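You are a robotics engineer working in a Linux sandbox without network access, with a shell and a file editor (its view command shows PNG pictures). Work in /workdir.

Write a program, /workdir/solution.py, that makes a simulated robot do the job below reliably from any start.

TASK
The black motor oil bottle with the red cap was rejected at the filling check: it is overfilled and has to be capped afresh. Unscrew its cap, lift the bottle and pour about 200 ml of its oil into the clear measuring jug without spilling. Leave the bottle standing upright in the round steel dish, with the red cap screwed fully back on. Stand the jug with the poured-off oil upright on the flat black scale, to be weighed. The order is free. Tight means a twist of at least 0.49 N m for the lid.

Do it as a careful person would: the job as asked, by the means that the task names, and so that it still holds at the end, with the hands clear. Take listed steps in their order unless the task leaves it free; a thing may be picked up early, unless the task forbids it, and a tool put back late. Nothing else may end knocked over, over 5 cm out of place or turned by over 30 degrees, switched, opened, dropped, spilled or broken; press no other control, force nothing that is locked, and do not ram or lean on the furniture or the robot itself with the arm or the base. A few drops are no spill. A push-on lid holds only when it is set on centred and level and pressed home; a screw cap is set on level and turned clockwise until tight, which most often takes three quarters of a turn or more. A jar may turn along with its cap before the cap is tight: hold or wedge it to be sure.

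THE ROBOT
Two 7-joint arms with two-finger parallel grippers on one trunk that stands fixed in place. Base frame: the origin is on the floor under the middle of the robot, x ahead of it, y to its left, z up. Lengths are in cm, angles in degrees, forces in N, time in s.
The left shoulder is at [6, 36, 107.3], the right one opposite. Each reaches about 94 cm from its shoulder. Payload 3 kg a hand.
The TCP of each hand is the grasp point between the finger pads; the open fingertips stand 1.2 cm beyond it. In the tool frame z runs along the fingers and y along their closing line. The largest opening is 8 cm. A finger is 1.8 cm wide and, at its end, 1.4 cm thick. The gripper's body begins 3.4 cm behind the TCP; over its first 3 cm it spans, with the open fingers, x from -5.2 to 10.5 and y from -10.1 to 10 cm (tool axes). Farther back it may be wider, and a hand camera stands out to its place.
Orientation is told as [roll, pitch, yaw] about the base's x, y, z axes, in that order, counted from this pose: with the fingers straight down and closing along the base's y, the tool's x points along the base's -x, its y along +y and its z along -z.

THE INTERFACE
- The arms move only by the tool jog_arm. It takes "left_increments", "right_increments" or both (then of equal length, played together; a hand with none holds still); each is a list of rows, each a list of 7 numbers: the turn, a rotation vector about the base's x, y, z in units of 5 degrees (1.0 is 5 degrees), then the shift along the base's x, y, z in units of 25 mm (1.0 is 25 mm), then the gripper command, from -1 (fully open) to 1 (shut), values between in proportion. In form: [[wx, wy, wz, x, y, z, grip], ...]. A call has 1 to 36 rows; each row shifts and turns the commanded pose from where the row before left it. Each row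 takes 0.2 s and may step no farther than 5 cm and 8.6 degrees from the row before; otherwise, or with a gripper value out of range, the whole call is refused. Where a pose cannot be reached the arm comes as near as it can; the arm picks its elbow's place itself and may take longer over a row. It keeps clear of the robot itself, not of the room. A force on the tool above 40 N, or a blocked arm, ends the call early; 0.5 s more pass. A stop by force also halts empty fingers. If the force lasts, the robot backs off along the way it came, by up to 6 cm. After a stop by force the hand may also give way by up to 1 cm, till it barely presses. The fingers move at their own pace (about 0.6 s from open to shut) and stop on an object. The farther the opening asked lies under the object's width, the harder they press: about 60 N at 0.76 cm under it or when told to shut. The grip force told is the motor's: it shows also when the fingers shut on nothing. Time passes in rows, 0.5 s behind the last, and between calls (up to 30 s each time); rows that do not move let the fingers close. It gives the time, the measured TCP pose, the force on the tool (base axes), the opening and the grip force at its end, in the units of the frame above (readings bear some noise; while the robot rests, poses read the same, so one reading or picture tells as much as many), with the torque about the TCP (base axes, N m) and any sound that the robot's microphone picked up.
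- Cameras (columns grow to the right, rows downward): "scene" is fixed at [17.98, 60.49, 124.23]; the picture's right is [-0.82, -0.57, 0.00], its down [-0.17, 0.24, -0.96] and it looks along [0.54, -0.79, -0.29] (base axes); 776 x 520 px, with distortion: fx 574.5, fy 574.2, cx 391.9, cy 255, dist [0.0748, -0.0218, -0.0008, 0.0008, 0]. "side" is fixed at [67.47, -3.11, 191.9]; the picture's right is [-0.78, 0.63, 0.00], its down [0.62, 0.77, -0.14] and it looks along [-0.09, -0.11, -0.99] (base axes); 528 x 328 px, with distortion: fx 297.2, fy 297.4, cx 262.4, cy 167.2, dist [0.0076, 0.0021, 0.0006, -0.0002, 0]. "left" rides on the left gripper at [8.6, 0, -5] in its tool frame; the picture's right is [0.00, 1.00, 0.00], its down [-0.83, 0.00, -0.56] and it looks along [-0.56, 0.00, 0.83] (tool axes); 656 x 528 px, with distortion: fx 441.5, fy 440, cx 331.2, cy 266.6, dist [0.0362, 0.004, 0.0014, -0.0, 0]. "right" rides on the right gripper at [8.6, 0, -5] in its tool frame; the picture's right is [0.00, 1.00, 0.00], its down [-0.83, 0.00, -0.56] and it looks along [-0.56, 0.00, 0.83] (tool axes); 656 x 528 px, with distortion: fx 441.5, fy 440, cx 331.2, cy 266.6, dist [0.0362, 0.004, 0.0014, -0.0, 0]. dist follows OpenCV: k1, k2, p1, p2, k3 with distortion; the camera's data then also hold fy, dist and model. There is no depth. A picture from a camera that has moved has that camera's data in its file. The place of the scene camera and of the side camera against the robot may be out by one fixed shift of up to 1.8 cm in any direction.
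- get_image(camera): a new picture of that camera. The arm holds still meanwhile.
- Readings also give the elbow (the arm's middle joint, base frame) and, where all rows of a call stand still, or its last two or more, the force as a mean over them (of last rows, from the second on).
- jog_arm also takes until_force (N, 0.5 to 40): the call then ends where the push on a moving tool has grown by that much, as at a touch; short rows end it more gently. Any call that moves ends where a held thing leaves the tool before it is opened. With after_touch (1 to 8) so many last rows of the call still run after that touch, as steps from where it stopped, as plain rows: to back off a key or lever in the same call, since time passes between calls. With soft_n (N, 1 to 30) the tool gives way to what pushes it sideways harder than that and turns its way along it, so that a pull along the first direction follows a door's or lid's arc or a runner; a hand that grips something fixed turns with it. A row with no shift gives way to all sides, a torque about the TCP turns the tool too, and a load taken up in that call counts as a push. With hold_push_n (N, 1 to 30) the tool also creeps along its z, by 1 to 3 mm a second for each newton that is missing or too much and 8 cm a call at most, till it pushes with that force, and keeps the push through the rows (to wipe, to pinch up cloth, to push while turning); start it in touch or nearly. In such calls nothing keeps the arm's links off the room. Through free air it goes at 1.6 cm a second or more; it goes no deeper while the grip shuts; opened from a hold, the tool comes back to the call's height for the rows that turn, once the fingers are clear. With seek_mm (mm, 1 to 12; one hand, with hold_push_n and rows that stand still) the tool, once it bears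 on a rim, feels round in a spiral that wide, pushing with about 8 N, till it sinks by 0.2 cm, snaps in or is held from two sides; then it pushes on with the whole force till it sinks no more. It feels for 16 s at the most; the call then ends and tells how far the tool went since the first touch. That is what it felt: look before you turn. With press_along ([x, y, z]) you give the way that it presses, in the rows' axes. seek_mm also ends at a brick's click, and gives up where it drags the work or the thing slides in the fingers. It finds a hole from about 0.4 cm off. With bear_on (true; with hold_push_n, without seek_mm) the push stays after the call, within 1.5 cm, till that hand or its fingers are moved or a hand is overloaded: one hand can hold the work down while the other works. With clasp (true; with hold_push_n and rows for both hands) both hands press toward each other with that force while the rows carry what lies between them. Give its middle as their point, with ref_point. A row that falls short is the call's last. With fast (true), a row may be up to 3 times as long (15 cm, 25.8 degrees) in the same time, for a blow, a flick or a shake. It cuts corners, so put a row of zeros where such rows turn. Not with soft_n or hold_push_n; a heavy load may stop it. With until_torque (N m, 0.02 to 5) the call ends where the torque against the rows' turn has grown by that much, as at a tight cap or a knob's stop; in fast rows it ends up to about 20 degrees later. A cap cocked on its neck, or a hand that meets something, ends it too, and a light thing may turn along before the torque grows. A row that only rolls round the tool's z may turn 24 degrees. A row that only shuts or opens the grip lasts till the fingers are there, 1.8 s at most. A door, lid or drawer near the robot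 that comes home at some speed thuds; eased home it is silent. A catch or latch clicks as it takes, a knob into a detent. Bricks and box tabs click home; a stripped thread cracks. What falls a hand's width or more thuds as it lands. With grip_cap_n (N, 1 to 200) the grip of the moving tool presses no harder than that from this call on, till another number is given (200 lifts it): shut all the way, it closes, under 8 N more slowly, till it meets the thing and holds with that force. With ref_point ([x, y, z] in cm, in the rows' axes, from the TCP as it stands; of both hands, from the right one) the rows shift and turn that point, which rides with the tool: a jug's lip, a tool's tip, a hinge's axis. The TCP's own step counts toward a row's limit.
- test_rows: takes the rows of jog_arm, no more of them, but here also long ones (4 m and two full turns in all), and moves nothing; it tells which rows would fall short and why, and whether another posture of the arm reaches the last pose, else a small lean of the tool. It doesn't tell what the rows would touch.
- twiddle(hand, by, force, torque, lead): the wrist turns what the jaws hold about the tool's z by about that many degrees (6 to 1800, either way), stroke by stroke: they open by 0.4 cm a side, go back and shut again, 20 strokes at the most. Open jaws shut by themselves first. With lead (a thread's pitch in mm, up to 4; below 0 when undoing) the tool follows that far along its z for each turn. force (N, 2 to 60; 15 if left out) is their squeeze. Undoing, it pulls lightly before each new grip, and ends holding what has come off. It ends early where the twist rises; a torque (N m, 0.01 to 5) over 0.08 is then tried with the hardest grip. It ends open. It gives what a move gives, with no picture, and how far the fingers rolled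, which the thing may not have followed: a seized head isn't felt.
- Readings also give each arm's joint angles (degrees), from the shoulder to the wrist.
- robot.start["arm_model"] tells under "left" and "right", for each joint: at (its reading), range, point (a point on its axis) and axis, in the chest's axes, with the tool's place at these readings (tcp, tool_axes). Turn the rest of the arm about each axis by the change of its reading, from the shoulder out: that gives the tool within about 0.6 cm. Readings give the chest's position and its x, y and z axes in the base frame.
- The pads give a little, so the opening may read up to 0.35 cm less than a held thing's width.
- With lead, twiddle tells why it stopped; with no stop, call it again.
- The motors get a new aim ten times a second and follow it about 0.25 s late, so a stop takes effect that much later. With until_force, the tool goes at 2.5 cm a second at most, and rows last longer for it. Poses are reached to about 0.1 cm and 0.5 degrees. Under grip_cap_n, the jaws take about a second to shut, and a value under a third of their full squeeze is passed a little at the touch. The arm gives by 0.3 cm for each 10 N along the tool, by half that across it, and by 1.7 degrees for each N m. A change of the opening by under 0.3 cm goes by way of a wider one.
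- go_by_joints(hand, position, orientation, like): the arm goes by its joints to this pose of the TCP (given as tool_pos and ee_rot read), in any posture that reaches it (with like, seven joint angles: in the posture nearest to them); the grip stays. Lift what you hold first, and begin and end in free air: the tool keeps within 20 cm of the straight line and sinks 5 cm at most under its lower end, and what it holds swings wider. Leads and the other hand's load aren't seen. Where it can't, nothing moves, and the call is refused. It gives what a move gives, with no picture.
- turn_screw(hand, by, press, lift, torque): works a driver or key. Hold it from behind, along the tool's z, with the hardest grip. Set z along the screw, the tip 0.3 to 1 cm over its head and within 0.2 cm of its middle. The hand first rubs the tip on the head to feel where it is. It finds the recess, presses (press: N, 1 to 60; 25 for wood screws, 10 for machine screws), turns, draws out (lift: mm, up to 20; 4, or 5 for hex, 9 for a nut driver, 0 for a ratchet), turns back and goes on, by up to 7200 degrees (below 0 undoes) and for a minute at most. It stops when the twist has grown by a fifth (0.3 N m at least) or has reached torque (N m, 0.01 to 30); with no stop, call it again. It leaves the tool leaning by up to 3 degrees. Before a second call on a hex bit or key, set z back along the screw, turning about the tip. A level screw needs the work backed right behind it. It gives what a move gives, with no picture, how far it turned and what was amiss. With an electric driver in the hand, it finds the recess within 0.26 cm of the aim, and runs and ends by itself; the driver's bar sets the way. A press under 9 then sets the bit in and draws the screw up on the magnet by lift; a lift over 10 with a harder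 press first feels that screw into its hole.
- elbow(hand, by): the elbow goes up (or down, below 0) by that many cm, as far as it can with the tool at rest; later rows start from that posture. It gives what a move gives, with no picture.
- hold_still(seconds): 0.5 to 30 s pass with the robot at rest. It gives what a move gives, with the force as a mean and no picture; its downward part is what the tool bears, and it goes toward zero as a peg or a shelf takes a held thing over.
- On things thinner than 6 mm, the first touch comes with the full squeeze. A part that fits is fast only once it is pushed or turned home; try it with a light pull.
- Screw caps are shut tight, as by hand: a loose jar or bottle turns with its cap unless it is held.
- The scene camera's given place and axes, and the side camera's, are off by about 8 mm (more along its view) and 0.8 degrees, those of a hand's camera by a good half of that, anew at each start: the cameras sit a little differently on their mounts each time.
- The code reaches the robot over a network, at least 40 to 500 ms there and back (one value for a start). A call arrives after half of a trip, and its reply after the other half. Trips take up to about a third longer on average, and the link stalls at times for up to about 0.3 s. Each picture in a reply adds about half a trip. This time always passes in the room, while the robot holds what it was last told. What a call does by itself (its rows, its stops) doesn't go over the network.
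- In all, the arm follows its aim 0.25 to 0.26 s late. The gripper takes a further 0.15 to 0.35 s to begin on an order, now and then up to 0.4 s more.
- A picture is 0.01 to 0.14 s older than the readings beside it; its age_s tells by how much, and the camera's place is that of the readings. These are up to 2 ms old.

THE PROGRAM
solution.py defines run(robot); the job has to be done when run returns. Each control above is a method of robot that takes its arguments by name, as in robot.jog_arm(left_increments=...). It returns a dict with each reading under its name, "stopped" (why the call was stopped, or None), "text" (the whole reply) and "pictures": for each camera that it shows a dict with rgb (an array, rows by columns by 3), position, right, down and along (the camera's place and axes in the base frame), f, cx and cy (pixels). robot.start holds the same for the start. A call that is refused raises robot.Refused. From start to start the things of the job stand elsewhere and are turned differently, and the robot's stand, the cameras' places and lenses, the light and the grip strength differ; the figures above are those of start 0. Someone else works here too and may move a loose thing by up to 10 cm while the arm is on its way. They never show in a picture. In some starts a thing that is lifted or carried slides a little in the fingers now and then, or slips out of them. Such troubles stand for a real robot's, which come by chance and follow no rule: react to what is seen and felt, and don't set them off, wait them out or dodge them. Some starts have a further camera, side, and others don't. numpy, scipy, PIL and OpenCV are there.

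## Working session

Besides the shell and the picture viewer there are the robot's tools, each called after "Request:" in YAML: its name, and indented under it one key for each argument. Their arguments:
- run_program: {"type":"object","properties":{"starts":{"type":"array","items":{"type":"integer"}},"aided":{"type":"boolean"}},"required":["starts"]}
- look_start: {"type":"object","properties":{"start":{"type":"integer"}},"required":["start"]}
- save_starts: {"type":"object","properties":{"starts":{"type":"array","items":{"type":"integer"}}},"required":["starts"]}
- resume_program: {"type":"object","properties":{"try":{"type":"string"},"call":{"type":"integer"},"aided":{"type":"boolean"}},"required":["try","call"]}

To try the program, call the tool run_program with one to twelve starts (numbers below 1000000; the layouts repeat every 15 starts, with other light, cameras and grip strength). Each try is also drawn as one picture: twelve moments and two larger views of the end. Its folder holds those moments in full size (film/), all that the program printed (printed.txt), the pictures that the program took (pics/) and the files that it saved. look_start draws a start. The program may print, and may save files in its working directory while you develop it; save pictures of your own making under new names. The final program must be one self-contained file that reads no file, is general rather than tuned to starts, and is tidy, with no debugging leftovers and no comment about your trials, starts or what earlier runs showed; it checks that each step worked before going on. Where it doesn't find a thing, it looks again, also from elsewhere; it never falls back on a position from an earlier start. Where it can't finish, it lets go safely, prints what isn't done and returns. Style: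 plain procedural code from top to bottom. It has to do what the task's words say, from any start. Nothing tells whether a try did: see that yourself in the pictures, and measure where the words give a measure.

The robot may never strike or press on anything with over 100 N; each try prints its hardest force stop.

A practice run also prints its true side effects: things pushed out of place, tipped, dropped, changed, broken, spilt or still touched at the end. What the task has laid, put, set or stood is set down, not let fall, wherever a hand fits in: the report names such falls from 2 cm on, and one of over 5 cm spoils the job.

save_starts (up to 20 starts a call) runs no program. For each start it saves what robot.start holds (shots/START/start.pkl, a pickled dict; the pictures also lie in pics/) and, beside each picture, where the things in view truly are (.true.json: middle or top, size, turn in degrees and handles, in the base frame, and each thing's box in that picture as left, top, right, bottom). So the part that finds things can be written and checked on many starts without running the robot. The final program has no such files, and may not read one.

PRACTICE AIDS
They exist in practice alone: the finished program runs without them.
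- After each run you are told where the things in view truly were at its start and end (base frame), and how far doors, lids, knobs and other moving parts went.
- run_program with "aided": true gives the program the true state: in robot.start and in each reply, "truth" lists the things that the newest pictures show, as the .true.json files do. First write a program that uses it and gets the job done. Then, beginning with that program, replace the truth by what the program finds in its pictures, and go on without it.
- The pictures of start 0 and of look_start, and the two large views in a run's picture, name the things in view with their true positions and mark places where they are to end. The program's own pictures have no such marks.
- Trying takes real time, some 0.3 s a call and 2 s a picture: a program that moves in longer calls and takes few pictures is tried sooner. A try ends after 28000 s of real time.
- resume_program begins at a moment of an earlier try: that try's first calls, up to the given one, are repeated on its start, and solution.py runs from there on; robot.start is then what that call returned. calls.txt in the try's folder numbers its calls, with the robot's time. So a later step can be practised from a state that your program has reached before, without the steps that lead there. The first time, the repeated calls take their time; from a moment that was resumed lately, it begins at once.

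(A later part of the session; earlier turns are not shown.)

```bash
cd /workdir; cat p1.py
```

```text
"""Pours 200 ml of oil from the bottle into the jug, recaps the bottle and puts both away."""
import cv2
import numpy as np
from scipy.optimize import least_squares, minimize
from scipy.spatial.transform import Rotation

# Lengths are in cm, angles in degrees, forces in N. A place is [x, y, z of the foot, yaw].
BOTTLE_LENGTH, BOTTLE_WIDTH, MOUTH_HEIGHT, MOUTH_RADIUS = 11.7, 5.8, 21.0, 1.7
CAP_RADIUS, CAP_HEIGHT, CAP_FOOT = 2.0, 2.2, 20.4
JUG_RADIUS, JUG_HEIGHT, JUG_TAPER, JUG_WEIGHT = 5.95, 14.5, 4.9, 1.57
DISH_RADIUS, DISH_HEIGHT, DISH_FLOOR = 7.4, 4.2, 1.4
SCALE_LENGTH, SCALE_WIDTH, SCALE_HEIGHT, PAN_OFFSET = 22.0, 17.0, 1.8, 1.8
OIL_WEIGHT = 9.81 * 0.87e-3    # of one ml
PORTION = 200 * OIL_WEIGHT
UP = np.array([0.0, 0.0, 1.0])


# ---------------------------------------------------------------- shapes

def turn(axes, angles):
    return Rotation.from_euler(axes, angles, degrees=True).as_matrix()


def heading(yaw):
    return np.array([np.cos(np.radians(yaw)), np.sin(np.radians(yaw)), 0.0])


def bearing(vector):
    return np.degrees(np.arctan2(vector[1], vector[0]))


def wrap(angle, period=360.0):
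    return (angle + period / 2) % period - period / 2


def apart(a, b):
    """The distance of two points or places, seen from above."""
    return np.hypot(a[0] - b[0], a[1] - b[1])


def ring(radius, z, length=0.0, width=0.0, x=0.0):
    """Points round a level circle, or round a rectangle with corners of that radius."""
    a = np.radians(np.arange(-175, 180, 10))
    return np.c_[x + radius * np.cos(a) + np.sign(np.cos(a)) * max(length / 2 - radius, 0),
                 radius * np.sin(a) + np.sign(np.sin(a)) * max(width / 2 - radius, 0), z + 0 * a]


def stand(points, place):
    cos, sin, _ = heading(place[3])
    return points @ np.array([[cos, sin, 0], [-sin, cos, 0], [0, 0, 1]]) + place[:3]


def body(thing, place):
    return stand(thing["parts"][0][0], place)


def outside(points, spot):
    """How far a spot lies outside the outline of these points, seen from above."""
    outline = cv2.convexHull(points[:, :2].astype(np.float32))
    return -cv2.pointPolygonTest(outline, (float(spot[0]), float(spot[1])), True)


CAP_SHAPE = np.r_[ring(CAP_RADIUS, -CAP_HEIGHT / 2), ring(CAP_RADIUS - 0.05, CAP_HEIGHT / 2 - 0.1)]
SPOUT = 1.2 * np.exp(-((180 - abs(np.arange(-175, 180, 10))) / 25) ** 2)
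JUG_RIM = ring(1.0, JUG_HEIGHT) * np.c_[JUG_RADIUS + SPOUT, JUG_RADIUS + SPOUT, 1 + 0 * SPOUT]

# Each thing: its convex parts with their weights, the picture layers that show it with the step
# from outside to inside that counts as a clear edge, the search's spacing and the trusted match.
# The cap and the mouth are placed by the foot of the bottle under them, the loose cap by its middle.
CAP = dict(name="cap", edges=dict(red=0.15), spacing=1.0, trusted=0.6,
           parts=[(CAP_SHAPE + (CAP_FOOT + CAP_HEIGHT / 2) * UP, 1)])
CAP_FLAT = dict(CAP, parts=[(CAP_SHAPE, 1)])
CAP_ON_SIDE = dict(CAP, yaws=np.arange(-180, 0, 15), parts=[(CAP_SHAPE @ turn("y", 90), 1)])
MOUTH = dict(name="bottle's mouth", edges=dict(dark=0.6, grey=-0.12), spacing=0.7, trusted=0.66,
             parts=[(ring(MOUTH_RADIUS, MOUTH_HEIGHT), 1)])
BOTTLE = dict(name="bottle", edges=dict(black=0.15),
              parts=[(np.r_[ring(2.2, 0.5, BOTTLE_LENGTH, BOTTLE_WIDTH), ring(2.2, 13.7, 11.4, BOTTLE_WIDTH),
                            ring(1.7, 15.9, 10.6, 4.4), ring(1.9, 20.0)], 1)])
JUG = dict(name="jug", edges=dict(grey=0.04), spacing=1.5, trusted=0.45, yaws=np.arange(0, 360, 10),
           parts=[(np.r_[ring(4.65, 0.0), JUG_RIM], 0.8),
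                  (np.r_[ring(0.3, 12.5, 4.0, 2.2, 7.8), ring(0.3, 12.0, 1.0, 2.2, 9.5)], 0.1),
                  (np.r_[ring(0.3, 12.0, 1.0, 2.2, 9.5), ring(0.3, 4.0, 1.0, 2.0, 8.8)], 0.1)])
DISH = dict(name="dish", edges=dict(grey=0.1), spacing=1.5, trusted=0.5,
            parts=[(np.r_[ring(6.2, 0.2), ring(DISH_RADIUS, DISH_HEIGHT)], 1)])
SCALE = dict(name="scale", edges=dict(grey=0.15), spacing=2.0, trusted=0.4, yaws=np.arange(-45, 46, 5),
             parts=[(np.r_[ring(1.5, 0.6, SCALE_LENGTH, SCALE_WIDTH),
                           ring(1.5, SCALE_HEIGHT, SCALE_LENGTH, SCALE_WIDTH)], 1)])


# ---------------------------------------------------------------- cameras

def camera_axes(view):
    return np.array([view["right"], view["down"], view["along"]], float)


def project(view, points):
    local = (points - view["position"]) @ camera_axes(view).T
    x, y = (local[:, :2] / np.maximum(local[:, 2:], 1.0)).T
    k1, k2, p1, p2, k3 = view["dist"]
    r = np.minimum(x * x + y * y, 1.5)
    return np.c_[view["f"] * (x * k + 2 * p1 * x * y + p2 * (r + 2 * x * x)) + view["cx"],
                 view["fy"] * (y * k + p1 * (r + 2 * y * y) + 2 * p2 * x * y) + view["cy"]]


def rays(view, pixels):
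    """Lines of sight through these pixels, in the camera's own axes."""
    matrix = np.array([[view["f"], 0, view["cx"]], [0, view["fy"], view["cy"]], [0, 0, 1]])
    flat = cv2.undistortPoints(np.reshape(pixels, (-1, 1, 2)).astype(float), matrix, np.array(view["dist"], float))
    return np.c_[flat[:, 0], np.ones(len(flat))]


def on_level(view, sights, z):
    lines = sights @ camera_axes(view)
    return view["position"] + lines * (z - view["position"][2]) / np.minimum(lines[:, 2:], -1e-3)


def remount(view, mount):
    """The view with its camera turned and shifted on its mount."""
    axes = camera_axes(view)
    right, down, along = Rotation.from_rotvec(mount[:3], degrees=True).as_matrix() @ axes
    return dict(view, position=view["position"] + mount[3:6] @ axes, right=right, down=down, along=along)


def calibrate(views):
    """How the camera sits on its mount and how high the bench is, from the bench's grain."""
    sift = cv2.SIFT_create(2500, contrastThreshold=0.012)
    spots = []
    for view in views:
        keys, looks = sift.detectAndCompute(cv2.cvtColor(view["rgb"], cv2.COLOR_RGB2GRAY), view["free"])
        spots.append((rays(view, np.array([key.pt for key in keys]) - 0.25), looks))
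    pairs = []
    for i in range(len(views)):
        for j in range(i):
            found = cv2.BFMatcher().knnMatch(spots[i][1], spots[j][1], k=2)
            found = [a for a, b in found if a.distance < 0.75 * b.distance]
            pairs.append((i, j, spots[i][0][[m.queryIdx for m in found]], spots[j][0][[m.trainIdx for m in found]]))

    def gaps(x):
        moved = [remount(view, x) for view in views]
        return np.concatenate([on_level(moved[i], a, x[6]) - on_level(moved[j], b, x[6])
                               for i, j, a, b in pairs])[:, :2]

    x = max((np.r_[np.zeros(6), z] for z in np.arange(60, 100, 0.5)),
            key=lambda x: np.exp(-(gaps(x) ** 2).sum(1) / 4).sum())
    for limit in (3.0, 1.0, 0.4):
        close = np.linalg.norm(gaps(x), axis=1) < limit
        x = least_squares(lambda x: np.r_[gaps(x)[close].ravel(), 0.3 * x[:6]], x,
                          loss="soft_l1", f_scale=limit / 6).x
    return x[:6], x[6], close.sum()


def prepare(picture, mount):
    """A hand camera's picture with the layers in which things stand out; the fingers are left out."""
    view = remount(picture, mount)
    r, g, b = cv2.split(cv2.GaussianBlur(picture["rgb"].astype(np.float32), (0, 0), 1.0))
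    view["grey"] = (b - r) / (r + b + 12)
    view["red"] = (r - g - abs(g - b)) / (r + g + b + 30)
    view["dark"] = -np.log(r + g + b + 20)
    view["black"] = np.where(view["red"] > 0.15, 0, view["grey"]) + 0.1 * view["dark"]
    view["free"] = np.ones(r.shape, np.uint8)
    view["free"][int(0.74 * len(r)):] = 0
    return view


def hide(view, points):
    """Leaves out the part of the view that a convex body covers."""
    points = points[(points - view["position"]) @ view["along"] > 2]
    if len(points):
        hull = cv2.convexHull(project(view, points).astype(np.int32))
        cv2.fillConvexPoly(view["free"], hull, 0)
        cv2.polylines(view["free"], [hull], True, 0, 16)


# ---------------------------------------------------------------- fitting outlines

def outline_match(views, thing, place, gap=0.3):
    """How much of the thing's outline shows as an edge in each view if it stands at this place."""
    scores = np.zeros(len(views))
    for points, weight in thing["parts"]:
        points = stand(points, place)
        middle = points.mean(0)
        for k, view in enumerate(views):
            depth = (middle - view["position"]) @ view["along"]
            if depth < 0.55 * np.linalg.norm(middle - view["position"]):
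                continue
            hull = cv2.convexHull(project(view, points).astype(np.float32))[:, 0]
            hull = np.append(hull, hull[:1], axis=0).astype(float).view(complex)[:, 0]
            walked = np.append(0, np.cumsum(abs(np.diff(hull))))
            line = np.interp(np.linspace(0, walked[-1], 161), walked, hull)
            outward = -1j * np.diff(line) / (abs(np.diff(line)) + 1e-9) * max(gap * view["f"] / depth, 1.5)
            spots = (line[1:] + line[:-1]) / 2 + np.outer([-1, 1], outward)
            u, v = spots.real.astype(np.float32), spots.imag.astype(np.float32)
            steps = [np.subtract(*cv2.remap(view[layer], u, v, cv2.INTER_LINEAR)) / clear
                     for layer, clear in thing["edges"].items()]
            free = cv2.remap(view["free"], u, v, cv2.INTER_NEAREST).min(0)
            scores[k] += weight * np.mean(free * np.tanh(np.max(steps, axis=0)))
    return scores


def best(views, thing, places):
    return max(places, key=lambda place: outline_match(views, thing, place).sum())


def refine(views, thing, place, loose=(0, 1), gaps=(0.6, 0.25, 0.1)):
    """The best place near this one, changing only the entries named in loose."""
    place = np.array(place, float)
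    basis = np.diag([1.0, 1.0, 1.0, 8.0])[list(loose)]
    for gap in gaps:
        simplex = np.vstack([np.zeros(len(loose)), gap * np.eye(len(loose))])
        step = minimize(lambda d: -outline_match(views, thing, place + d @ basis, gap).sum(), simplex[0],
                        method="Nelder-Mead", options=dict(initial_simplex=simplex, xatol=0.01, fatol=1e-3)).x
        place += step @ basis
    return place


def search(views, thing, around, reach=(12, 12), loose=(0, 1)):
    """The best place within reach (along x, along y) of a place, and its match in each view."""
    rough, spacing = dict(thing, parts=thing["parts"][:1]), thing["spacing"]
    xs, ys = (np.arange(-(r // spacing), r // spacing + 1) * spacing for r in reach)
    grid = np.array([[x, y, 0, 0] for x in xs for y in ys]) + around
    scores = np.array([outline_match(views, rough, place, spacing).sum() for place in grid])
    found = []
    for _ in range(4):
        place = grid[scores.argmax()]
        scores[np.linalg.norm(grid - place, axis=1) < 2.5 * spacing] = -np.inf
        place = refine(views, rough, place, gaps=(spacing, spacing / 2))
        if "yaws" in thing:
            turned = sorted((np.r_[place[:3], yaw] for yaw in thing["yaws"]),
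                            key=lambda p: -outline_match(views, thing, p, 0.6).sum())
            found += [refine(views, thing, p, loose + (3,)) for p in turned[:3]]
        else:
            found.append(refine(views, thing, place, loose))
    place = best(views, thing, found)
    return place, outline_match(views, thing, place)


def shows_hollow(views, place):
    """Whether the cap that lies flat at this place shows its shaded inside rather than an even top."""
    top = stand(np.vstack([ring(radius, CAP_HEIGHT / 2) for radius in (0.4, 0.9, 1.4)]), place)
    shades = [cv2.remap(view["dark"], project(view, top)[None].astype(np.float32), None, cv2.INTER_LINEAR)
              for view in views]
    note("hollow", None, [np.ptp(shade) for shade in shades], [shade.mean() for shade in shades])
    return min(np.ptp(shade) for shade in shades) > 0.3
```

```bash
cd /workdir; cat p2.py
```

```text
# ---------------------------------------------------------------- moving

# Tool axes with the fingers down, and with the fingers ahead and the camera on top.
DOWN = np.diag([-1.0, 1.0, -1.0])
LEVEL = np.array([[0.0, 0.0, 1.0], [0.0, -1.0, 0.0], [1.0, 0.0, 0.0]])
CAMERA, CAMERA_TILT = np.array([8.6, 0.0, -5.0]), 34.2
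HAND = (np.r_[ring(1, 1.2, 2, 11), ring(1, -3.4, 7, 20), ring(1, -10, 7, 20)],
        np.r_[ring(2, -3.4, 13, 8, 4), ring(2, -10, 13, 8, 4), ring(6, -12), ring(6, -30)])
SHOULDER = dict(left=np.array([6.0, 36.0, 107.3]), right=np.array([6.0, -36.0, 107.3]))
PARK = dict(left=np.array([55.0, 32.0, 120.0]), right=np.array([50.0, -28.0, 120.0]))
WRIST_RANGE = (-209, 119)
STILL = np.zeros(3)

now = {}                               # the newest readings
grips = dict(left=-1.0, right=-1.0)    # the gripper commands that stand
loads = dict(left=None, right=None)    # what each hand holds
mounts = {}                            # how each hand camera sits
bench = {}                             # the bench's height as each hand measures it
places = {}                            # where each thing was last seen
oil = {}                               # the full bottle's weight, the weight poured and the tilt reached


class Trouble(Exception):
    """A step has not worked."""


def expect(fact, otherwise):
    if not fact:
        raise Trouble(otherwise)


def pose(hand):
    return np.array(now[hand + "_tool_pos"]), turn("xyz", now[hand + "_ee_rot"]) @ DOWN


def downward(yaw, lean=0):
    """Tool axes with the fingers down; a lean above 0 raises the camera's side."""
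    return turn("yz", [lean, yaw]) @ DOWN


def jog(robot, hand, steps, **options):
    """Plays steps of (turn, shift); tells why they were stopped, or None."""
    rows = [[float(n) for n in (*spin / 5, *shift / 2.5, grips[hand])] for spin, shift in steps]
    for first in range(0, len(rows), 36):
        now.update(robot.jog_arm(**{hand + "_increments": rows[first:first + 36]}, **options))
        if now["stopped"]:
            break
    return now["stopped"]


def move(robot, hand, position, axes=None, step=3.5, spin=8.0, **options):
    """Goes straight toward a pose, turning the way round that the wrist allows."""
    here, facing = pose(hand)
    twist = Rotation.from_matrix((facing if axes is None else axes) @ facing.T).as_rotvec(degrees=True)
    wrist = now[hand + "_joint angles"][6] + twist @ facing[:, 2] * (1 if hand == "right" else -1)
    if np.linalg.norm(twist) > 100 and not WRIST_RANGE[0] < wrist < WRIST_RANGE[1]:
        twist *= 1 - 360 / np.linalg.norm(twist)
    count = int(max(1, np.ceil(np.linalg.norm(position - here) / step), np.ceil(np.linalg.norm(twist) / spin)))
    return jog(robot, hand, [(twist / count, (position - here) / count)] * count, **options)


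def travel(robot, hand, position, axes=None, **options):
    """A move through free air."""
    stopped = move(robot, hand, position, axes, **options)
    expect(not stopped, f"the {hand} hand was stopped: {stopped}")


def arrive(robot, hand, position, axes, **options):
    """A move through free air that has to end right at its pose."""
    travel(robot, hand, position, axes, **options)
    travel(robot, hand, position, axes, step=1, spin=3)
    expect(np.linalg.norm(pose(hand)[0] - position) < 0.6, f"the {hand} hand does not reach its place")


def rise(robot, hand, z):
    """Goes straight up to this height unless the hand is above it."""
    here = pose(hand)[0]
    if here[2] < z - 0.5:
        travel(robot, hand, np.r_[here[:2], z], step=2)


def repose(robot, position, orientation, joints):
    """Brings the empty right arm into another posture."""
    now.update(robot.go_by_joints(hand="right", position=position, orientation=orientation, like=joints))
    expect(not now["stopped"], f"the right arm was stopped: {now['stopped']}")


def fingers(robot, hand, opening):
    grips[hand] = 1 - opening / 4
    jog(robot, hand, [(STILL, STILL)])
    return now[hand + "_opening"]


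def weigh(robot, hand, seconds):
    now.update(robot.hold_still(seconds=seconds))
    return -now[hand + "_mean force"][2]


# ---------------------------------------------------------------- holding

def grasp(robot, hand, thing, place, width):
    """Shuts the hand on a thing and notes how it lies in the hand and where it was taken from."""
    fingers(robot, hand, 0)
    position, axes = pose(hand)
    loads[hand] = dict(thing=thing, width=width, rest=(position, axes), lifted=False,
                       shape=(body(thing, place) - position) @ axes)
    expect(holds(hand), f"the {hand} hand has not gripped the {thing['name']}")


def holds(hand):
    return loads[hand] is not None and abs(now[hand + "_opening"] - loads[hand]["width"]) < 0.4


def carry(robot, hand, position, axes, step=1.5, spin=3.0):
    move(robot, hand, position, axes, step, spin)
    expect(holds(hand), f"the {loads[hand]['thing']['name']} has slipped out of the fingers")
    expect(not now["stopped"], f"the {hand} hand was stopped: {now['stopped']}")


def lift(robot, hand, height, weight):
    """Takes up the load, makes sure that the hand bears it, and raises it to its carrying height."""
    position, axes = pose(hand)
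    loads[hand].update(lifted=True, clear=position[2] + 1.5, weight=weight)
    carry(robot, hand, position + 1.5 * UP, axes, step=0.5)
    expect(weigh(robot, hand, 1) > 0.7 * weight - 0.8,
           f"the {loads[hand]['thing']['name']} has not come up with the hand")
    loads[hand].update(clear=position[2] + height)
    carry(robot, hand, position + height * UP, axes)


def bring(robot, hand, position, axes):
    """Carries the load at its carrying height to above this pose."""
    here, facing = pose(hand)
    clear = loads[hand]["clear"]
    if here[2] < clear - 1:
        carry(robot, hand, np.r_[here[:2], clear], facing)
    carry(robot, hand, np.r_[position[:2], clear], axes)


def set_down(robot, hand, position, axes):
    """Lowers the load till it stands; tells how far above the expected height that is."""
    load = loads[hand]
    if pose(hand)[0][2] > position[2] + 3.5:
        carry(robot, hand, position + 3 * UP, axes)
    move(robot, hand, position - 3 * UP, axes, step=0.2, until_force=max(0.75 * load["weight"], 2.5))
    for _ in range(14):
        expect(holds(hand), f"the {load['thing']['name']} has slipped out of the fingers")
        if weigh(robot, hand, 0.5) < 0.25 * load["weight"] + 0.3:
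            return pose(hand)[0][2] - position[2]
        jog(robot, hand, [(STILL, -0.15 * UP)])
    raise Trouble(f"the {load['thing']['name']} has met nothing to stand on")


def ease_open(robot, hand, width):
    """Opens the fingers bit by bit, and over again while the thing clings to one of them."""
    for _ in range(4):
        fingers(robot, hand, width + 0.6)
        fingers(robot, hand, width + 1.4)
        weigh(robot, hand, 2)
        note("ease", None, now[hand + "_mean force"], None)
        if np.linalg.norm(now[hand + "_mean force"]) < 0.9:
            break
        fingers(robot, hand, width + 0.2)


def let_go(robot, hand):
    """Opens the hand and draws it back along its fingers."""
    width = loads[hand]["width"]
    ease_open(robot, hand, width)
    fingers(robot, hand, min(width + 3, 8))
    position, axes = pose(hand)
    travel(robot, hand, position - 3 * axes[:, 2], step=0.5, until_force=4)
    loads[hand] = None
    travel(robot, hand, position - 7 * axes[:, 2], step=2)
    grips[hand] = -1.0


def withdraw(robot, hand):
    """Takes the hand up and away from the things on the bench."""
    position, axes = pose(hand)
    level = hand == "right" and axes[2, 2] > -0.5
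    if level and position[2] < 105:
        travel(robot, hand, position - 12 * axes[:, 2])
    rise(robot, hand, 114)
    if level:
        repose(robot, list(PARK[hand]), [0, 0, 0], [3, -10, 5, 110, 2, 80, 7])
    else:
        travel(robot, hand, PARK[hand], DOWN)


# ---------------------------------------------------------------- looking

def look(robot, hand):
    """A picture from a hand's camera, without what the hands and their loads cover."""
    now.update(robot.hold_still(seconds=0.5))
    view = prepare(robot.get_image(camera=hand)["pictures"][hand], mounts.get(hand, np.zeros(6)))
    for side, load in loads.items():
        position, axes = pose(side)
        for shape in HAND if side != hand else ():
            hide(view, shape @ axes.T + position)
        if load and (side == hand or load["lifted"]):
            hide(view, load["shape"] @ axes.T + position)
    return view


def look_at(robot, hand, spot, distance, yaw, tilt):
    """A picture of a spot from this distance, the camera leaning by tilt toward the heading yaw."""
    axes = downward(yaw, CAMERA_TILT - tilt)
    eye = np.array(spot[:3]) + distance * turn("yz", [-tilt, yaw]) @ UP
    travel(robot, hand, eye - axes @ CAMERA, axes)
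    return look(robot, hand)


def find(robot, hand, thing, views=(), reach=(12, 12)):
    """Finds a thing round the place where it is thought to be, from further sides if need be."""
    guess = places[thing["name"]]
    side = 1 if hand == "right" else -1
    for y, distance, yaw, tilt in ((0, 46, 20, 18), (0, 48, -30, 24), (0, 48, 90, 12),
                                   (14, 52, 0, 20), (-14, 52, 0, 20)):
        views = views or [look_at(robot, hand, guess + [0, y, 3, 0], distance, side * yaw, tilt)]
        place, scores = search(views, thing, guess, reach)
        note("find", thing, place, scores)
        if scores.max() > thing["trusted"]:
            places[thing["name"]] = place
            return place
        views, reach = (), np.maximum(reach, 18)
    raise Trouble(f"the {thing['name']} is not to be seen")


def find_bottle(robot):
    """Finds the standing bottle with the left camera; tells whether its cap or its mouth shows."""
    guess = places["bottle"]
    for distance, yaws in ((31, (-80, -40)), (31, (-15, -60)), (42, (-90, -30)), (50, (0, -60))):
        views = [look_at(robot, "left", guess[:3] + 17 * UP, distance, yaw, 34) for yaw in yaws]
        for top in (CAP, MOUTH):
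            place, scores = search(views, top, guess, (distance / 2.5,) * 2, loose=(0, 1, 2))
            note("find_bottle", top, place, scores)
            if scores.mean() > top["trusted"] and -1 < place[2] - bench["left"] < SCALE_HEIGHT + CAP_HEIGHT + 0.5:
                place = best(views, BOTTLE, [np.r_[place[:3], yaw] for yaw in range(-90, 90, 5)])
                places["bottle"] = refine(views, BOTTLE, place, loose=(3,))
                note("bottle", BOTTLE, places["bottle"], outline_match(views, BOTTLE, places["bottle"]))
                return top
    raise Trouble("the bottle is not to be seen standing")


def confirm(view, thing, place, slack=1.0):
    """Makes sure that a new view shows the thing at this place rather than elsewhere."""
    near = refine([view], thing, place, gaps=(0.4, 0.2))
    there, rival = outline_match([view], thing, near)[0], search([view], thing, place)[1][0]
    note("confirm", thing, near - place, [there, rival])
    expect(apart(near, place) < slack and there > max(0.2 * thing["trusted"], 0.7 * rival),
           f"the {thing['name']} is not seen where it should be")
```

```bash
cd /workdir; head -c 29000 p3.py
```

```text
# ---------------------------------------------------------------- the survey

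# Spot, distance, yaw and tilt of the pictures that each hand takes of its half of the bench.
SURVEY = dict(
    right=[((74, -36, 80), 52, -45, 24), ((73, -32, 80), 52, 10, 20), ((74, -22, 80), 52, 60, 22),
           ((70, -30, 80), 50, 120, 14), ((68, -34, 80), 50, 175, 8)],
    left=[((74, 38, 80), 52, 45, 24), ((73, 26, 80), 52, -10, 20), ((76, 4, 80), 56, -60, 26),
          ((66, 8, 80), 52, -120, 12), ((68, 24, 80), 52, -175, 8)])


def survey(robot):
    """Calibrates both hand cameras and finds the jug, the dish, the scale and the bottle."""
    mounts.clear()
    for hand, stands in SURVEY.items():
        views = [look_at(robot, hand, *where) for where in stands]
        mounts[hand], bench[hand], matches = calibrate(views)
        expect(matches > 150, f"the {hand} camera shows too little of the bench")
        views = [remount(view, mounts[hand]) for view in views]
        middle = np.r_[np.mean([where[0][:2] for where in stands], axis=0), bench[hand], 0]
        if hand == "right":
            places["jug"] = middle
            find(robot, hand, JUG, views, (20, 34))
            travel(robot, hand, PARK[hand], DOWN)
        else:
            places["dish"], places["scale"] = middle + [0, 12, 0, 0], middle - [0, 15, 0, 0]
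            find(robot, hand, DISH, views, (20, 34))
            scale = find(robot, hand, SCALE, views, (18, 22))
            places["bottle"] = search(views, CAP, scale + [0, 0, SCALE_HEIGHT, 0], (22, 22))[0]


# ---------------------------------------------------------------- the bottle in the right hand

HOLD_HEIGHT, HOLD_SHORT = 10.0, 2.6    # the grip: above the bottle's foot, short of its middle
CAP_REACH = 74.0                       # how far from its shoulder the left hand can work a cap


def side_hold(bottle):
    axes = turn("z", bottle[3]) @ LEVEL
    return bottle[:3] + HOLD_HEIGHT * UP - HOLD_SHORT * axes[:, 2], axes


def take_bottle(robot, top):
    """Grips the standing bottle by its body, from the side, while the left camera watches its top."""
    bottle = places["bottle"]
    hold, axes = side_hold(bottle)
    if pose("right")[1][2, 2] < -0.5:
        repose(robot, [48, -15, 114], [0, 90, 180], [64, 26, -14, 131, -125, 71, -15])
    if np.linalg.norm(pose("right")[0] - hold) > 10:
        travel(robot, "right", np.r_[(hold - 16 * axes[:, 2])[:2], pose("right")[0][2]], axes)
        travel(robot, "right", hold - 16 * axes[:, 2], axes)
    arrive(robot, "right", hold - 6.5 * axes[:, 2], axes)
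    confirm(look(robot, "left"), top, bottle)
    move(robot, "right", hold, axes, step=0.5, until_force=4)
    expect(apart(pose("right")[0], hold) < 0.8, "the right hand has met something in its way")
    confirm(look(robot, "left"), top, bottle)
    grasp(robot, "right", BOTTLE, bottle, BOTTLE_WIDTH - 0.2)


def find_scale(robot):
    """Finds the scale anew from the left, clear of the right arm."""
    find(robot, "left", SCALE, [look_at(robot, "left", places["scale"][:3], 52, -75, 38)])
    withdraw(robot, "left")


def pan():
    scale = places["scale"]
    return scale[:3] + PAN_OFFSET * heading(scale[3]) + SCALE_HEIGHT * UP


def stand_bottle(robot):
    """Stands the bottle on the scale, where the left hand reaches its cap, and keeps hold of it."""
    toward = heading(bearing(SHOULDER["left"] - pan()))
    place = np.r_[pan() + toward * np.clip(apart(pan(), SHOULDER["left"]) - CAP_REACH, 0, 6), 0]
    bring(robot, "right", *side_hold(place))
    set_down(robot, "right", *side_hold(place))
    loads["right"].update(rest=pose("right"), lifted=False)
    places["bottle"] = place


def sight_top(robot, top):
    """Looks closely, from two sides, at the cap or mouth of the bottle that the right hand holds."""
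    guess = places["bottle"]
    for distance, yaws in ((17, (-105, -60)), (26, (-90, -45))):
        views = [look_at(robot, "left", guess[:3] + 21 * UP, distance, guess[3] + yaw, 40) for yaw in yaws]
        place, scores = search(views, top, guess, (3, 3), loose=(0, 1, 2))
        note("sight", top, place, scores)
        if scores.mean() > top["trusted"] and abs(place[2] - guess[2]) < 1:
            places["bottle"] = place
            return place
    raise Trouble(f"the {top['name']} is not to be seen")


# ---------------------------------------------------------------- the cap in the left hand

def cap_hold(model, place):
    return body(model, place).mean(0) + 0.25 * UP


def take_cap(robot, model, place, axes, approach=3):
    hold = cap_hold(model, place)
    arrive(robot, "left", hold - approach * axes[:, 2], axes)
    confirm(look(robot, "left"), model, place)
    move(robot, "left", hold, axes, step=0.6, until_force=4)
    expect(np.linalg.norm(pose("left")[0] - hold) < 0.6, "the left hand has met something in its way")
    grasp(robot, "left", model, place, 2 * CAP_RADIUS - 0.15)


def cap_spot():
    """Where the loose cap's middle is to lie: left of the scale, or left of the dish if that is in the way."""
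    spot = places["scale"] + [-4, 22, CAP_HEIGHT / 2, 0]
    if apart(spot, places["dish"]) < 20:
        spot[1] = places["dish"][1] + 21
    return spot


def lay_cap(robot, lean=0):
    """Lays the cap on its spot; from a leaning hand it comes down on its edge and tips on."""
    hold, axes = cap_hold(CAP_FLAT, cap_spot()) + (UP if lean else 0), downward(-90, lean)
    loads["left"].update(rest=(hold, axes))
    bring(robot, "left", hold, axes)
    high = set_down(robot, "left", hold, axes)
    note("cap down", None, [high], None)
    loads["left"].update(lifted=False)
    let_go(robot, "left")


def open_bottle(robot):
    """Takes hold of the bottle and, if its cap is on, unscrews the cap and lays it down."""
    top = find_bottle(robot)
    take_bottle(robot, top)
    if apart(places["bottle"], SHOULDER["left"]) > CAP_REACH + 0.7:
        lift(robot, "right", 1.5 + max(pan()[2] - places["bottle"][2], 0), 6.4)
        stand_bottle(robot)
    if top is CAP:
        take_cap(robot, CAP, sight_top(robot, CAP), DOWN)
        for _ in range(3):
            now.update(robot.twiddle(hand="left", by=-540, force=40, torque=2, lead=-3))
            if "come off" in str(now["stopped"]):
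                break
        expect(holds("left") and "come off" in str(now["stopped"]), "the cap has not come off")
        travel(robot, "left", pose("left")[0] + 3 * UP, step=0.5, until_force=8)
        loads["left"].update(lifted=True, clear=pose("left")[0][2], weight=0)
        lay_cap(robot)


def sight_cap(robot, guess):
    """Looks at the loose cap from two sides; tells which of its sides is up, or None if it is not there."""
    views = [look_at(robot, "left", guess, 30, yaw, 25) for yaw in (-100, -25)]
    flat, flat_scores = search(views, CAP_FLAT, guess, (11, 11), loose=(0, 1, 2))
    side, side_scores = search(views, CAP_ON_SIDE, flat, (2, 2), loose=(0, 1, 2))
    note("flat", None, flat, flat_scores)
    note("side", None, side, side_scores)
    if max(flat_scores.mean(), side_scores.mean()) < CAP["trusted"]:
        return None
    places["cap"] = flat if flat_scores.mean() > side_scores.mean() else side
    return "wall" if places["cap"] is side else "hollow" if shows_hollow(views, flat) else "top"


def seek_cap(robot):
    """Looks along the bench for the place that is most like the cap."""
    found = []
    for y in (50, 25, 0):
        middle = places["scale"] + [0, y, 2, 0]
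        found.append(search([look_at(robot, "left", middle, 44, -90, 12)], CAP_FLAT, middle, (13, 14)))
        note("seek", None, *found[-1])
    return max(found, key=lambda fit: fit[1][0])[0]


def room(yaw):
    """How much room the left hand has when it reaches down to the loose cap at this yaw."""
    cap = places["cap"][:3]
    hand = np.vstack(HAND) @ downward(yaw).T + cap
    gaps = [outside(hand, tall) - 11 for tall in (places["jug"], pose("right")[0])]
    for low in (body(DISH, places["dish"]), body(SCALE, places["scale"])):
        gaps += [np.sign(outside(low, cap)) * outside(low, cap + y * heading(yaw + 90)) - 1 for y in (-3.5, 3.5)]
    return min(gaps)


def roomiest():
    return max(range(-180, 1, 15), key=room)


def pick_cap(robot, model, yaw, lean, z):
    """Picks the loose cap up and raises it to this height."""
    expect(room(yaw) > 0, "there is no room to pick the cap up")
    grips["left"] = -0.4
    take_cap(robot, model, places["cap"], downward(yaw, lean), approach=5)
    lift(robot, "left", z - pose("left")[0][2], 0)


def fetch_cap(robot):
    """Gets a stray cap back on its spot with its top up, tipping it by a quarter turn at a time."""
    low = bench["left"] + DISH_HEIGHT + 5
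    for _ in range(7):
        up = sight_cap(robot, cap_spot()) or sight_cap(robot, seek_cap(robot))
        expect(up, "the cap is not to be seen")
        if up == "wall":
            pick_cap(robot, CAP_ON_SIDE, wrap(places["cap"][3] + 90, 180) - 90, 0, low)
            lay_cap(robot, 55)
        elif apart(places["cap"], cap_spot()) > 4:
            pick_cap(robot, CAP_FLAT, roomiest(), 0, low)
            lay_cap(robot)
        elif up == "hollow":
            pick_cap(robot, CAP_FLAT, -90, -23, low)
            lay_cap(robot, 55)
        else:
            return
    raise Trouble("the cap does not stay top up")


def ready_cap(robot):
    """Makes sure that the cap lies ready to be picked up; the bottle is held aside if it has to be fetched."""
    rise(robot, "left", 114)
    if sight_cap(robot, cap_spot()) != "top" or room(roomiest()) <= 0:
        rise(robot, "left", 114)
        find(robot, "left", DISH)
        lift(robot, "right", 18, 6.4)
        bring(robot, "right", SHOULDER["right"] + [62, 2, 0], turn("z", -30) @ LEVEL)
        fetch_cap(robot)
        withdraw(robot, "left")
        stand_bottle(robot)
    rise(robot, "left", 114)


# ---------------------------------------------------------------- pouring

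LIP = np.array([11.7, 1.6, 2.65])    # the bottle's lower lip in the right tool's axes
DRY_TILT = 55                        # nothing runs out up to this tilt
YIELD = 0.38                         # N of oil that run out for each further degree
ENOUGH = PORTION - 0.14              # the rest runs out while the bottle is tipped back


def tip(robot, tilt, height=None):
    """Tips the bottle with its lip over the jug, and lower the more it is tipped."""
    jug = places["jug"]
    yaw = bearing(jug[:3] - SHOULDER["right"]) - 33
    axes = turn("xz", [tilt, yaw]) @ LEVEL
    height = height or np.interp(tilt, [DRY_TILT, 68, 74], [19, 15, 6])
    lip = jug[:3] + (JUG_HEIGHT + height) * UP + 2.4 * heading(yaw + 90) - 0.9 * heading(yaw)
    carry(robot, "right", lip - axes @ LIP, axes)


def aim(robot):
    """Brings the lip down over the jug, with the left camera watching where the jug stands."""
    jug = places["jug"]
    tip(robot, DRY_TILT)
    if "full" not in oil:
        oil.update(full=weigh(robot, "right", 25), tilt=75.0)
    confirm(look_at(robot, "left", jug[:3] + 5 * UP, 47, bearing(jug[:2] - [68, 30]), 74), JUG, jug, slack=2.5)
    tip(robot, 68)
    tip(robot, 74)
    confirm(look(robot, "left"), JUG, jug, slack=2.5)
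    note("lever", None, [now["right_moment"] @ pose("right")[1][:, 2]], None)
    expect(abs(now["right_moment"] @ pose("right")[1][:, 2]) < 0.33, "the bottle has slid in the fingers")


def run_oil(robot, poured):
    """Tips on in ever smaller steps until the wrist's smoothed readings tell that enough has run out."""
    try:
        while poured < ENOUGH:
            step = np.clip(0.3 * (PORTION - poured) / YIELD, 0.15, 1.0)
            expect(oil["tilt"] < 100, "no more oil runs out of the bottle")
            oil["tilt"] += step
            tip(robot, oil["tilt"])
            poured += YIELD * step
            poured += 0.35 * (oil["full"] - weigh(robot, "right", 1.5) - poured)
            note("pour", None, [oil["tilt"], oil["full"] + now["right_mean force"][2], poured], None)
    finally:
        tip(robot, 72, 7)
        weigh(robot, "right", 1.5)
        tip(robot, 68)
        tip(robot, DRY_TILT)


def pour(robot):
    """Pours off the portion, and stands the bottle back on the scale."""
    if not holds("right"):
        find(robot, "right", JUG)
        withdraw(robot, "right")
        open_bottle(robot)
    withdraw(robot, "left")
    lift(robot, "right", 18, 6.4)
    poured = oil["full"] - weigh(robot, "right", 20) if "full" in oil else 0
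    for _ in range(4):
        if poured >= ENOUGH:
            break
        aim(robot)
        run_oil(robot, poured)
        poured = oil["full"] - weigh(robot, "right", 20)
        note("poured", None, [oil["full"], poured, poured / OIL_WEIGHT], None)
    oil["poured"] = poured
    withdraw(robot, "left")
    find_scale(robot)
    stand_bottle(robot)
    let_go(robot, "right")


# ---------------------------------------------------------------- capping

TIGHT = 0.7    # N m


def wrist_room():
    """How far the left hand can still turn clockwise."""
    return now["left_joint angles"][6] - WRIST_RANGE[0]


def set_cap_on(robot):
    """Fetches the cap and sets it level on the neck, feeling for the neck if it lands on the rim."""
    seat = cap_hold(CAP, sight_top(robot, MOUTH))
    axes = downward(bearing(seat - SHOULDER["left"]) + 105)
    travel(robot, "left", np.r_[places["cap"][:2], pose("left")[0][2]], downward(roomiest()))
    pick_cap(robot, CAP_FLAT, roomiest(), 0, seat[2] + 3.5)
    bring(robot, "left", seat, axes)
    arrive(robot, "left", seat + 3.5 * UP, axes)
    for force in (4, 7):
        if pose("left")[0][2] > seat[2] + 1.15:
            move(robot, "left", seat - UP, axes, step=0.2, until_force=force)
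            note("touch", None, pose("left")[0] - seat, None)
    if pose("left")[0][2] > seat[2] + 1.15:
        jog(robot, "left", [(STILL, STILL)] * 5, hold_push_n=8, seek_mm=5)
        note("seek", None, pose("left")[0] - seat, None)
    expect(pose("left")[0][2] < seat[2] + 1.15, "the cap has not slid over the neck")
    loads["left"].update(lifted=False, rest=pose("left"))


def tighten(robot):
    """Turns the cap clockwise till it has run down its thread, then bit by bit till it is tight."""
    turned = 0
    for _ in range(4):
        room = wrist_room()
        stopped = jog(robot, "left", [(-8.5 * UP, STILL)] * int((room - 30) / 8.5), hold_push_n=5, until_torque=0.2)
        turned += room - wrist_room()
        if stopped:
            break
        ease_open(robot, "left", loads["left"]["width"])
        jog(robot, "left", [(8 * UP, STILL)] * 25)
        fingers(robot, "left", 0)
    expect(turned > 150, "the cap has jammed on its thread")
    twists = [0, 0]
    while np.mean(twists[-2:]) < TIGHT and wrist_room() > 3 and len(twists) < 45:
        jog(robot, "left", [(-(2 if twists[-1] < 0.5 else 1) * UP, STILL)])
        twists.append(abs(now["left_moment"][2]))
    note("tight", None, [turned, *pose("left")[0], len(twists), *twists[-3:]], None)
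    expect(np.mean(twists[-2:]) > TIGHT - 0.1, "the cap has not come tight")
    jog(robot, "left", [(2 * UP, STILL)] * 2)


def recap(robot):
    open_bottle(robot)
    ready_cap(robot)
    set_cap_on(robot)
    tighten(robot)
    let_go(robot, "left")
    let_go(robot, "right")


# ---------------------------------------------------------------- putting away

def bottle_to_dish(robot):
    """Carries the capped bottle by its cap into the dish."""
    withdraw(robot, "right")
    rise(robot, "left", 114)
    dish = find(robot, "left", DISH)
    expect(find_bottle(robot) is CAP, "the cap is not on the bottle")
    bottle = places["bottle"]
    take_cap(robot, CAP, bottle, downward(bottle[3] - 90))
    position, axes = pose("left")
    loads["left"].update(thing=BOTTLE, shape=(body(BOTTLE, bottle) - position) @ axes)
    lift(robot, "left", bench["left"] + DISH_HEIGHT + 1.3 - bottle[2], 6.4)
    floor = dish[:3] + (DISH_FLOOR + position[2] - bottle[2]) * UP
    bring(robot, "left", floor, axes)
    confirm(look(robot, "left"), DISH, dish)
    high = set_down(robot, "left", floor, axes)
    note("dish down", None, [high], None)
    expect(abs(high) < 0.8, "the bottle has not come down on the dish's floor")
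    loads["left"].update(lifted=False)
    places["bottle"] = np.r_[dish[:2], dish[2] + DISH_FLOOR, bottle[3]]
    let_go(robot, "left")
    expect(find_bottle(robot) is CAP and apart(places["bottle"], dish) < 2, "the bottle does not stand in the dish")


def rim_hold(foot, side):
    """The pose that pinches the jug's wall on the side with this bearing."""
    return (foot[:3] + (JUG_RADIUS - 0.2) * heading(side) + (JUG_HEIGHT - 1.5) * UP,
            turn("xz", [-JUG_TAPER, side - 90]) @ DOWN)


def jug_to_scale(robot):
    """Carries the jug by its rim onto the scale."""
    find_scale(robot)
    find(robot, "right", JUG)
    jug = find(robot, "right", JUG, [look_at(robot, "right", places["jug"][:3] + 7 * UP, 38, 70, 16)])
    side = min((wrap(jug[3] + d - 150) + 150 for d in (*range(60, 121, 5), *range(240, 301, 5))),
               key=lambda side: abs(side - 150))
    hold, axes = rim_hold(jug, side)
    grips["right"] = 0.1
    arrive(robot, "right", hold - 6 * axes[:, 2], axes)
    confirm(look(robot, "right"), JUG, jug)
    travel(robot, "right", hold, axes, step=0.5, until_force=4)
    grasp(robot, "right", JUG, jug, 0.5)
    lift(robot, "right", pan()[2] + 1.7 - jug[2], JUG_WEIGHT + oil["poured"])
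    hold, axes = rim_hold(pan(), 205)
    bring(robot, "right", hold, axes)
    confirm(look_at(robot, "left", places["scale"][:3], 52, -75, 38), SCALE, places["scale"])
    high = set_down(robot, "right", hold, axes)
    note("jug down", None, [high], None)
    expect(abs(high) < 0.9, "the jug has not come down on the scale")
    loads["right"].update(lifted=False)
    places["jug"] = np.r_[pan(), jug[3] + 205 - side]


def leave_jug(robot):
    """Takes the hands off and looks at the jug, which on the black scale shows by its brightness."""
    clear_hand(robot, "right")
    view = look_at(robot, "left", pan() + 7 * UP, 45, -75, 42)
    confirm(view, dict(JUG, edges=dict(grey=0.04, dark=-0.3)), places["jug"], slack=2.5)
    clear_hand(robot, "left")


# ---------------------------------------------------------------- the job

def clear_hand(robot, hand):
    """Stands back what the hand carries, opens the hand and takes it away."""
    now.update(robot.hold_still(seconds=0.5))
    load = loads[hand]
    if load:
        if load["lifted"] and holds(hand):
            bring(robot, hand, *load["rest"])
            set_down(robot, hand, *load["rest"])
            load["lifted"] = False
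        let_go(robot, hand)
    withdraw(robot, hand)
    fingers(robot, hand, 8)


def attempt(step, *arguments):
    """Runs a step; tells whether it has worked."""
    try:
        step(*arguments)
        return True
    except (Trouble, arguments[0].Refused) as trouble:
        print(f"{step.__name__}: {trouble}")
        note("TROUBLE " + str(trouble), None, [], None)
        return False


def clear_hands(robot):
    for hand in ("left", "right"):
        for _ in range(3):
            if attempt(clear_hand, robot, hand):
                break


STEPS = ((survey, "find the things"), (open_bottle, "unscrew the cap"), (pour, "pour 200 ml into the jug"),
         (recap, "screw the cap back on"), (bottle_to_dish, "stand the bottle in the dish"),
         (jug_to_scale, "stand the jug on the scale"), (leave_jug, "see the jug stand free"))


def run(robot):
    now.update(robot.start)
    for number, (step, _) in enumerate(STEPS):
        for _ in range(5):
            if attempt(step, robot):
                break
            clear_hands(robot)
        else:
            print(f"Not done: {', '.join(words for _, words in STEPS[number:])}.")
            return
    print(f"Done: about {oil['poured'] / OIL_WEIGHT:.0f} ml poured.")
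```

```bash
cd /workdir; tail -c +29001 p3.py; cat dbg.py
```

```text
# ---- development wrapper (not part of the final program)
import json, time
_run = run
QUICK = False
_T0 = time.time()


_F = open("notes.txt", "w")


def say(*a):
    print(*a, file=_F, flush=True)


def note(tag, thing, place, scores):
    say("t%.0f" % now["time_s"], tag, thing["name"] if thing else "", np.array(place, float), "" if scores is None else np.array(scores))


class Spy:
    def __init__(self, robot):
        self.r = robot; self.start = robot.start; self.Refused = robot.Refused; self.n = 0; self.log = open("log.jsonl", "w"); self.last = {}
        self.note("start", {}, robot.start)

    def note(self, name, k, r):
        d = {a: (b.tolist() if hasattr(b, "tolist") else b) for a, b in r.items() if a not in ("pictures", "arm_model", "text")}
        d["call"] = name; d["n"] = self.n; d["clock"] = round(time.time() - _T0, 1)
        d["args"] = {a: (len(b) if a.endswith("increments") else b) for a, b in k.items()}
        d["extra"] = [l for l in r.get("text", "").split("\n") if not l.startswith(("left_", "right_", "chest", "time", "right joints", "left joints", "truth", "stopped"))][:4]
        self.log.write(json.dumps(d, default=lambda o: o.tolist() if hasattr(o, "tolist") else str(o)) + "\n"); self.log.flush()
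        if name == "jog_arm" and any("reach" in l or "short" in l for l in d["extra"]): say("   [%d] SHORT" % self.n, d["extra"])
        if r.get("stopped"): say("   [%d t%.0f] stop %s %s" % (self.n, r["time_s"], name, r["stopped"][:150]))
        if r.get("sound") or any("sound" in l or "heard" in l for l in d["extra"]): say("   [%d] SOUND" % self.n, r.get("sound"), d["extra"])
        if "left_tool_pos" not in r: return
        for t in r.get("truth") or []:
            if t["name"] in ("lid", "measuring jug", "steel parts dish", "parts scale", "motor oil bottle"):
                by = {"lid": [("left", "cap"), ("left", "bottle"), ("right", "bottle")], "measuring jug": [("right", "jug")], "motor oil bottle": [("right", "bottle"), ("left", "bottle")]}.get(t["name"], [])
                hs = [h for h, n in by if loads[h] and loads[h]["thing"]["name"] == n]
                c = np.array(t["centre"], float); frame = "world"
                if hs:
                    frame = hs[0]; c = (c - r[frame + "_tool_pos"]) @ (turn("xyz", r[frame + "_ee_rot"]) @ DOWN)
                old = self.last.get(t["name"])
                if old is None or old[0] != frame or abs(c - old[1]).max() > 0.3 or (t["name"] == "lid" and abs((t.get("tilt") or 0) - old[2]) > 20):
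                    say("      [%d t%.0f] %s %s %s %s yaw %s tilt %s" % (self.n, r["time_s"], "MOVED" if old and old[0] == frame else "true", t["name"], frame, c, t.get("yaw"), t.get("tilt")), (c - old[1]) if old and old[0] == frame else "")
                    self.last[t["name"]] = (frame, c, t.get("tilt") or 0)

    def __getattr__(self, name):
        def call(**k):
            self.n += 1; r = getattr(self.r, name)(**k); self.note(name, k, r); return r
        return call


def cap_test(robot):
    now.update(robot.start); rng = np.random.default_rng(int(abs(robot.start["left_tool_pos"][0]) * 100))
    survey(robot); open_bottle(robot); rise(robot, "left", 114)
    lift(robot, "right", 18, 6.4)
    bring(robot, "right", SHOULDER["right"] + [62, 2, 0], turn("z", -30) @ LEVEL)
    for k in range(TESTS):
        up = sight_cap(robot, cap_spot()); say("==== TEST", k, up)
        if up != "top": break
        if k == 0:
            pick_cap(robot, CAP_FLAT, -90, -23, 90); lay_cap(robot, 55)
        else:
            pick_cap(robot, CAP_FLAT, -90, 0, 100)
            s = places["scale"]
            carry(robot, "left", np.r_[s[0] + rng.uniform(-1, 3), s[1] + rng.uniform(0, 30), rng.uniform(95, 106)], downward(-90, rng.uniform(-45, 0)), 3, 6)
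            fingers(robot, "left", 8); loads["left"] = None; weigh(robot, "left", 3); rise(robot, "left", 114)
        if not any(attempt(fetch_cap, robot) or attempt(clear_hand, robot, "left") and False for _ in range(2)): break
    withdraw(robot, "left"); stand_bottle(robot)
    say("==== RECAP")
    ready_cap(robot); set_cap_on(robot); tighten(robot); let_go(robot, "left"); let_go(robot, "right")


TESTS = 3
_run = cap_test


def run(robot):
    if QUICK:
        globals()["run_oil"] = lambda robot, poured: globals().update(PORTION=-1)
        _w = weigh; globals()["weigh"] = lambda robot, hand, seconds: _w(robot, hand, min(seconds, 3))
    np.set_printoptions(precision=2, suppress=True, linewidth=170)
    _run(Spy(robot)); print("CLOCK", round(time.time() - _T0), now["time_s"])
```

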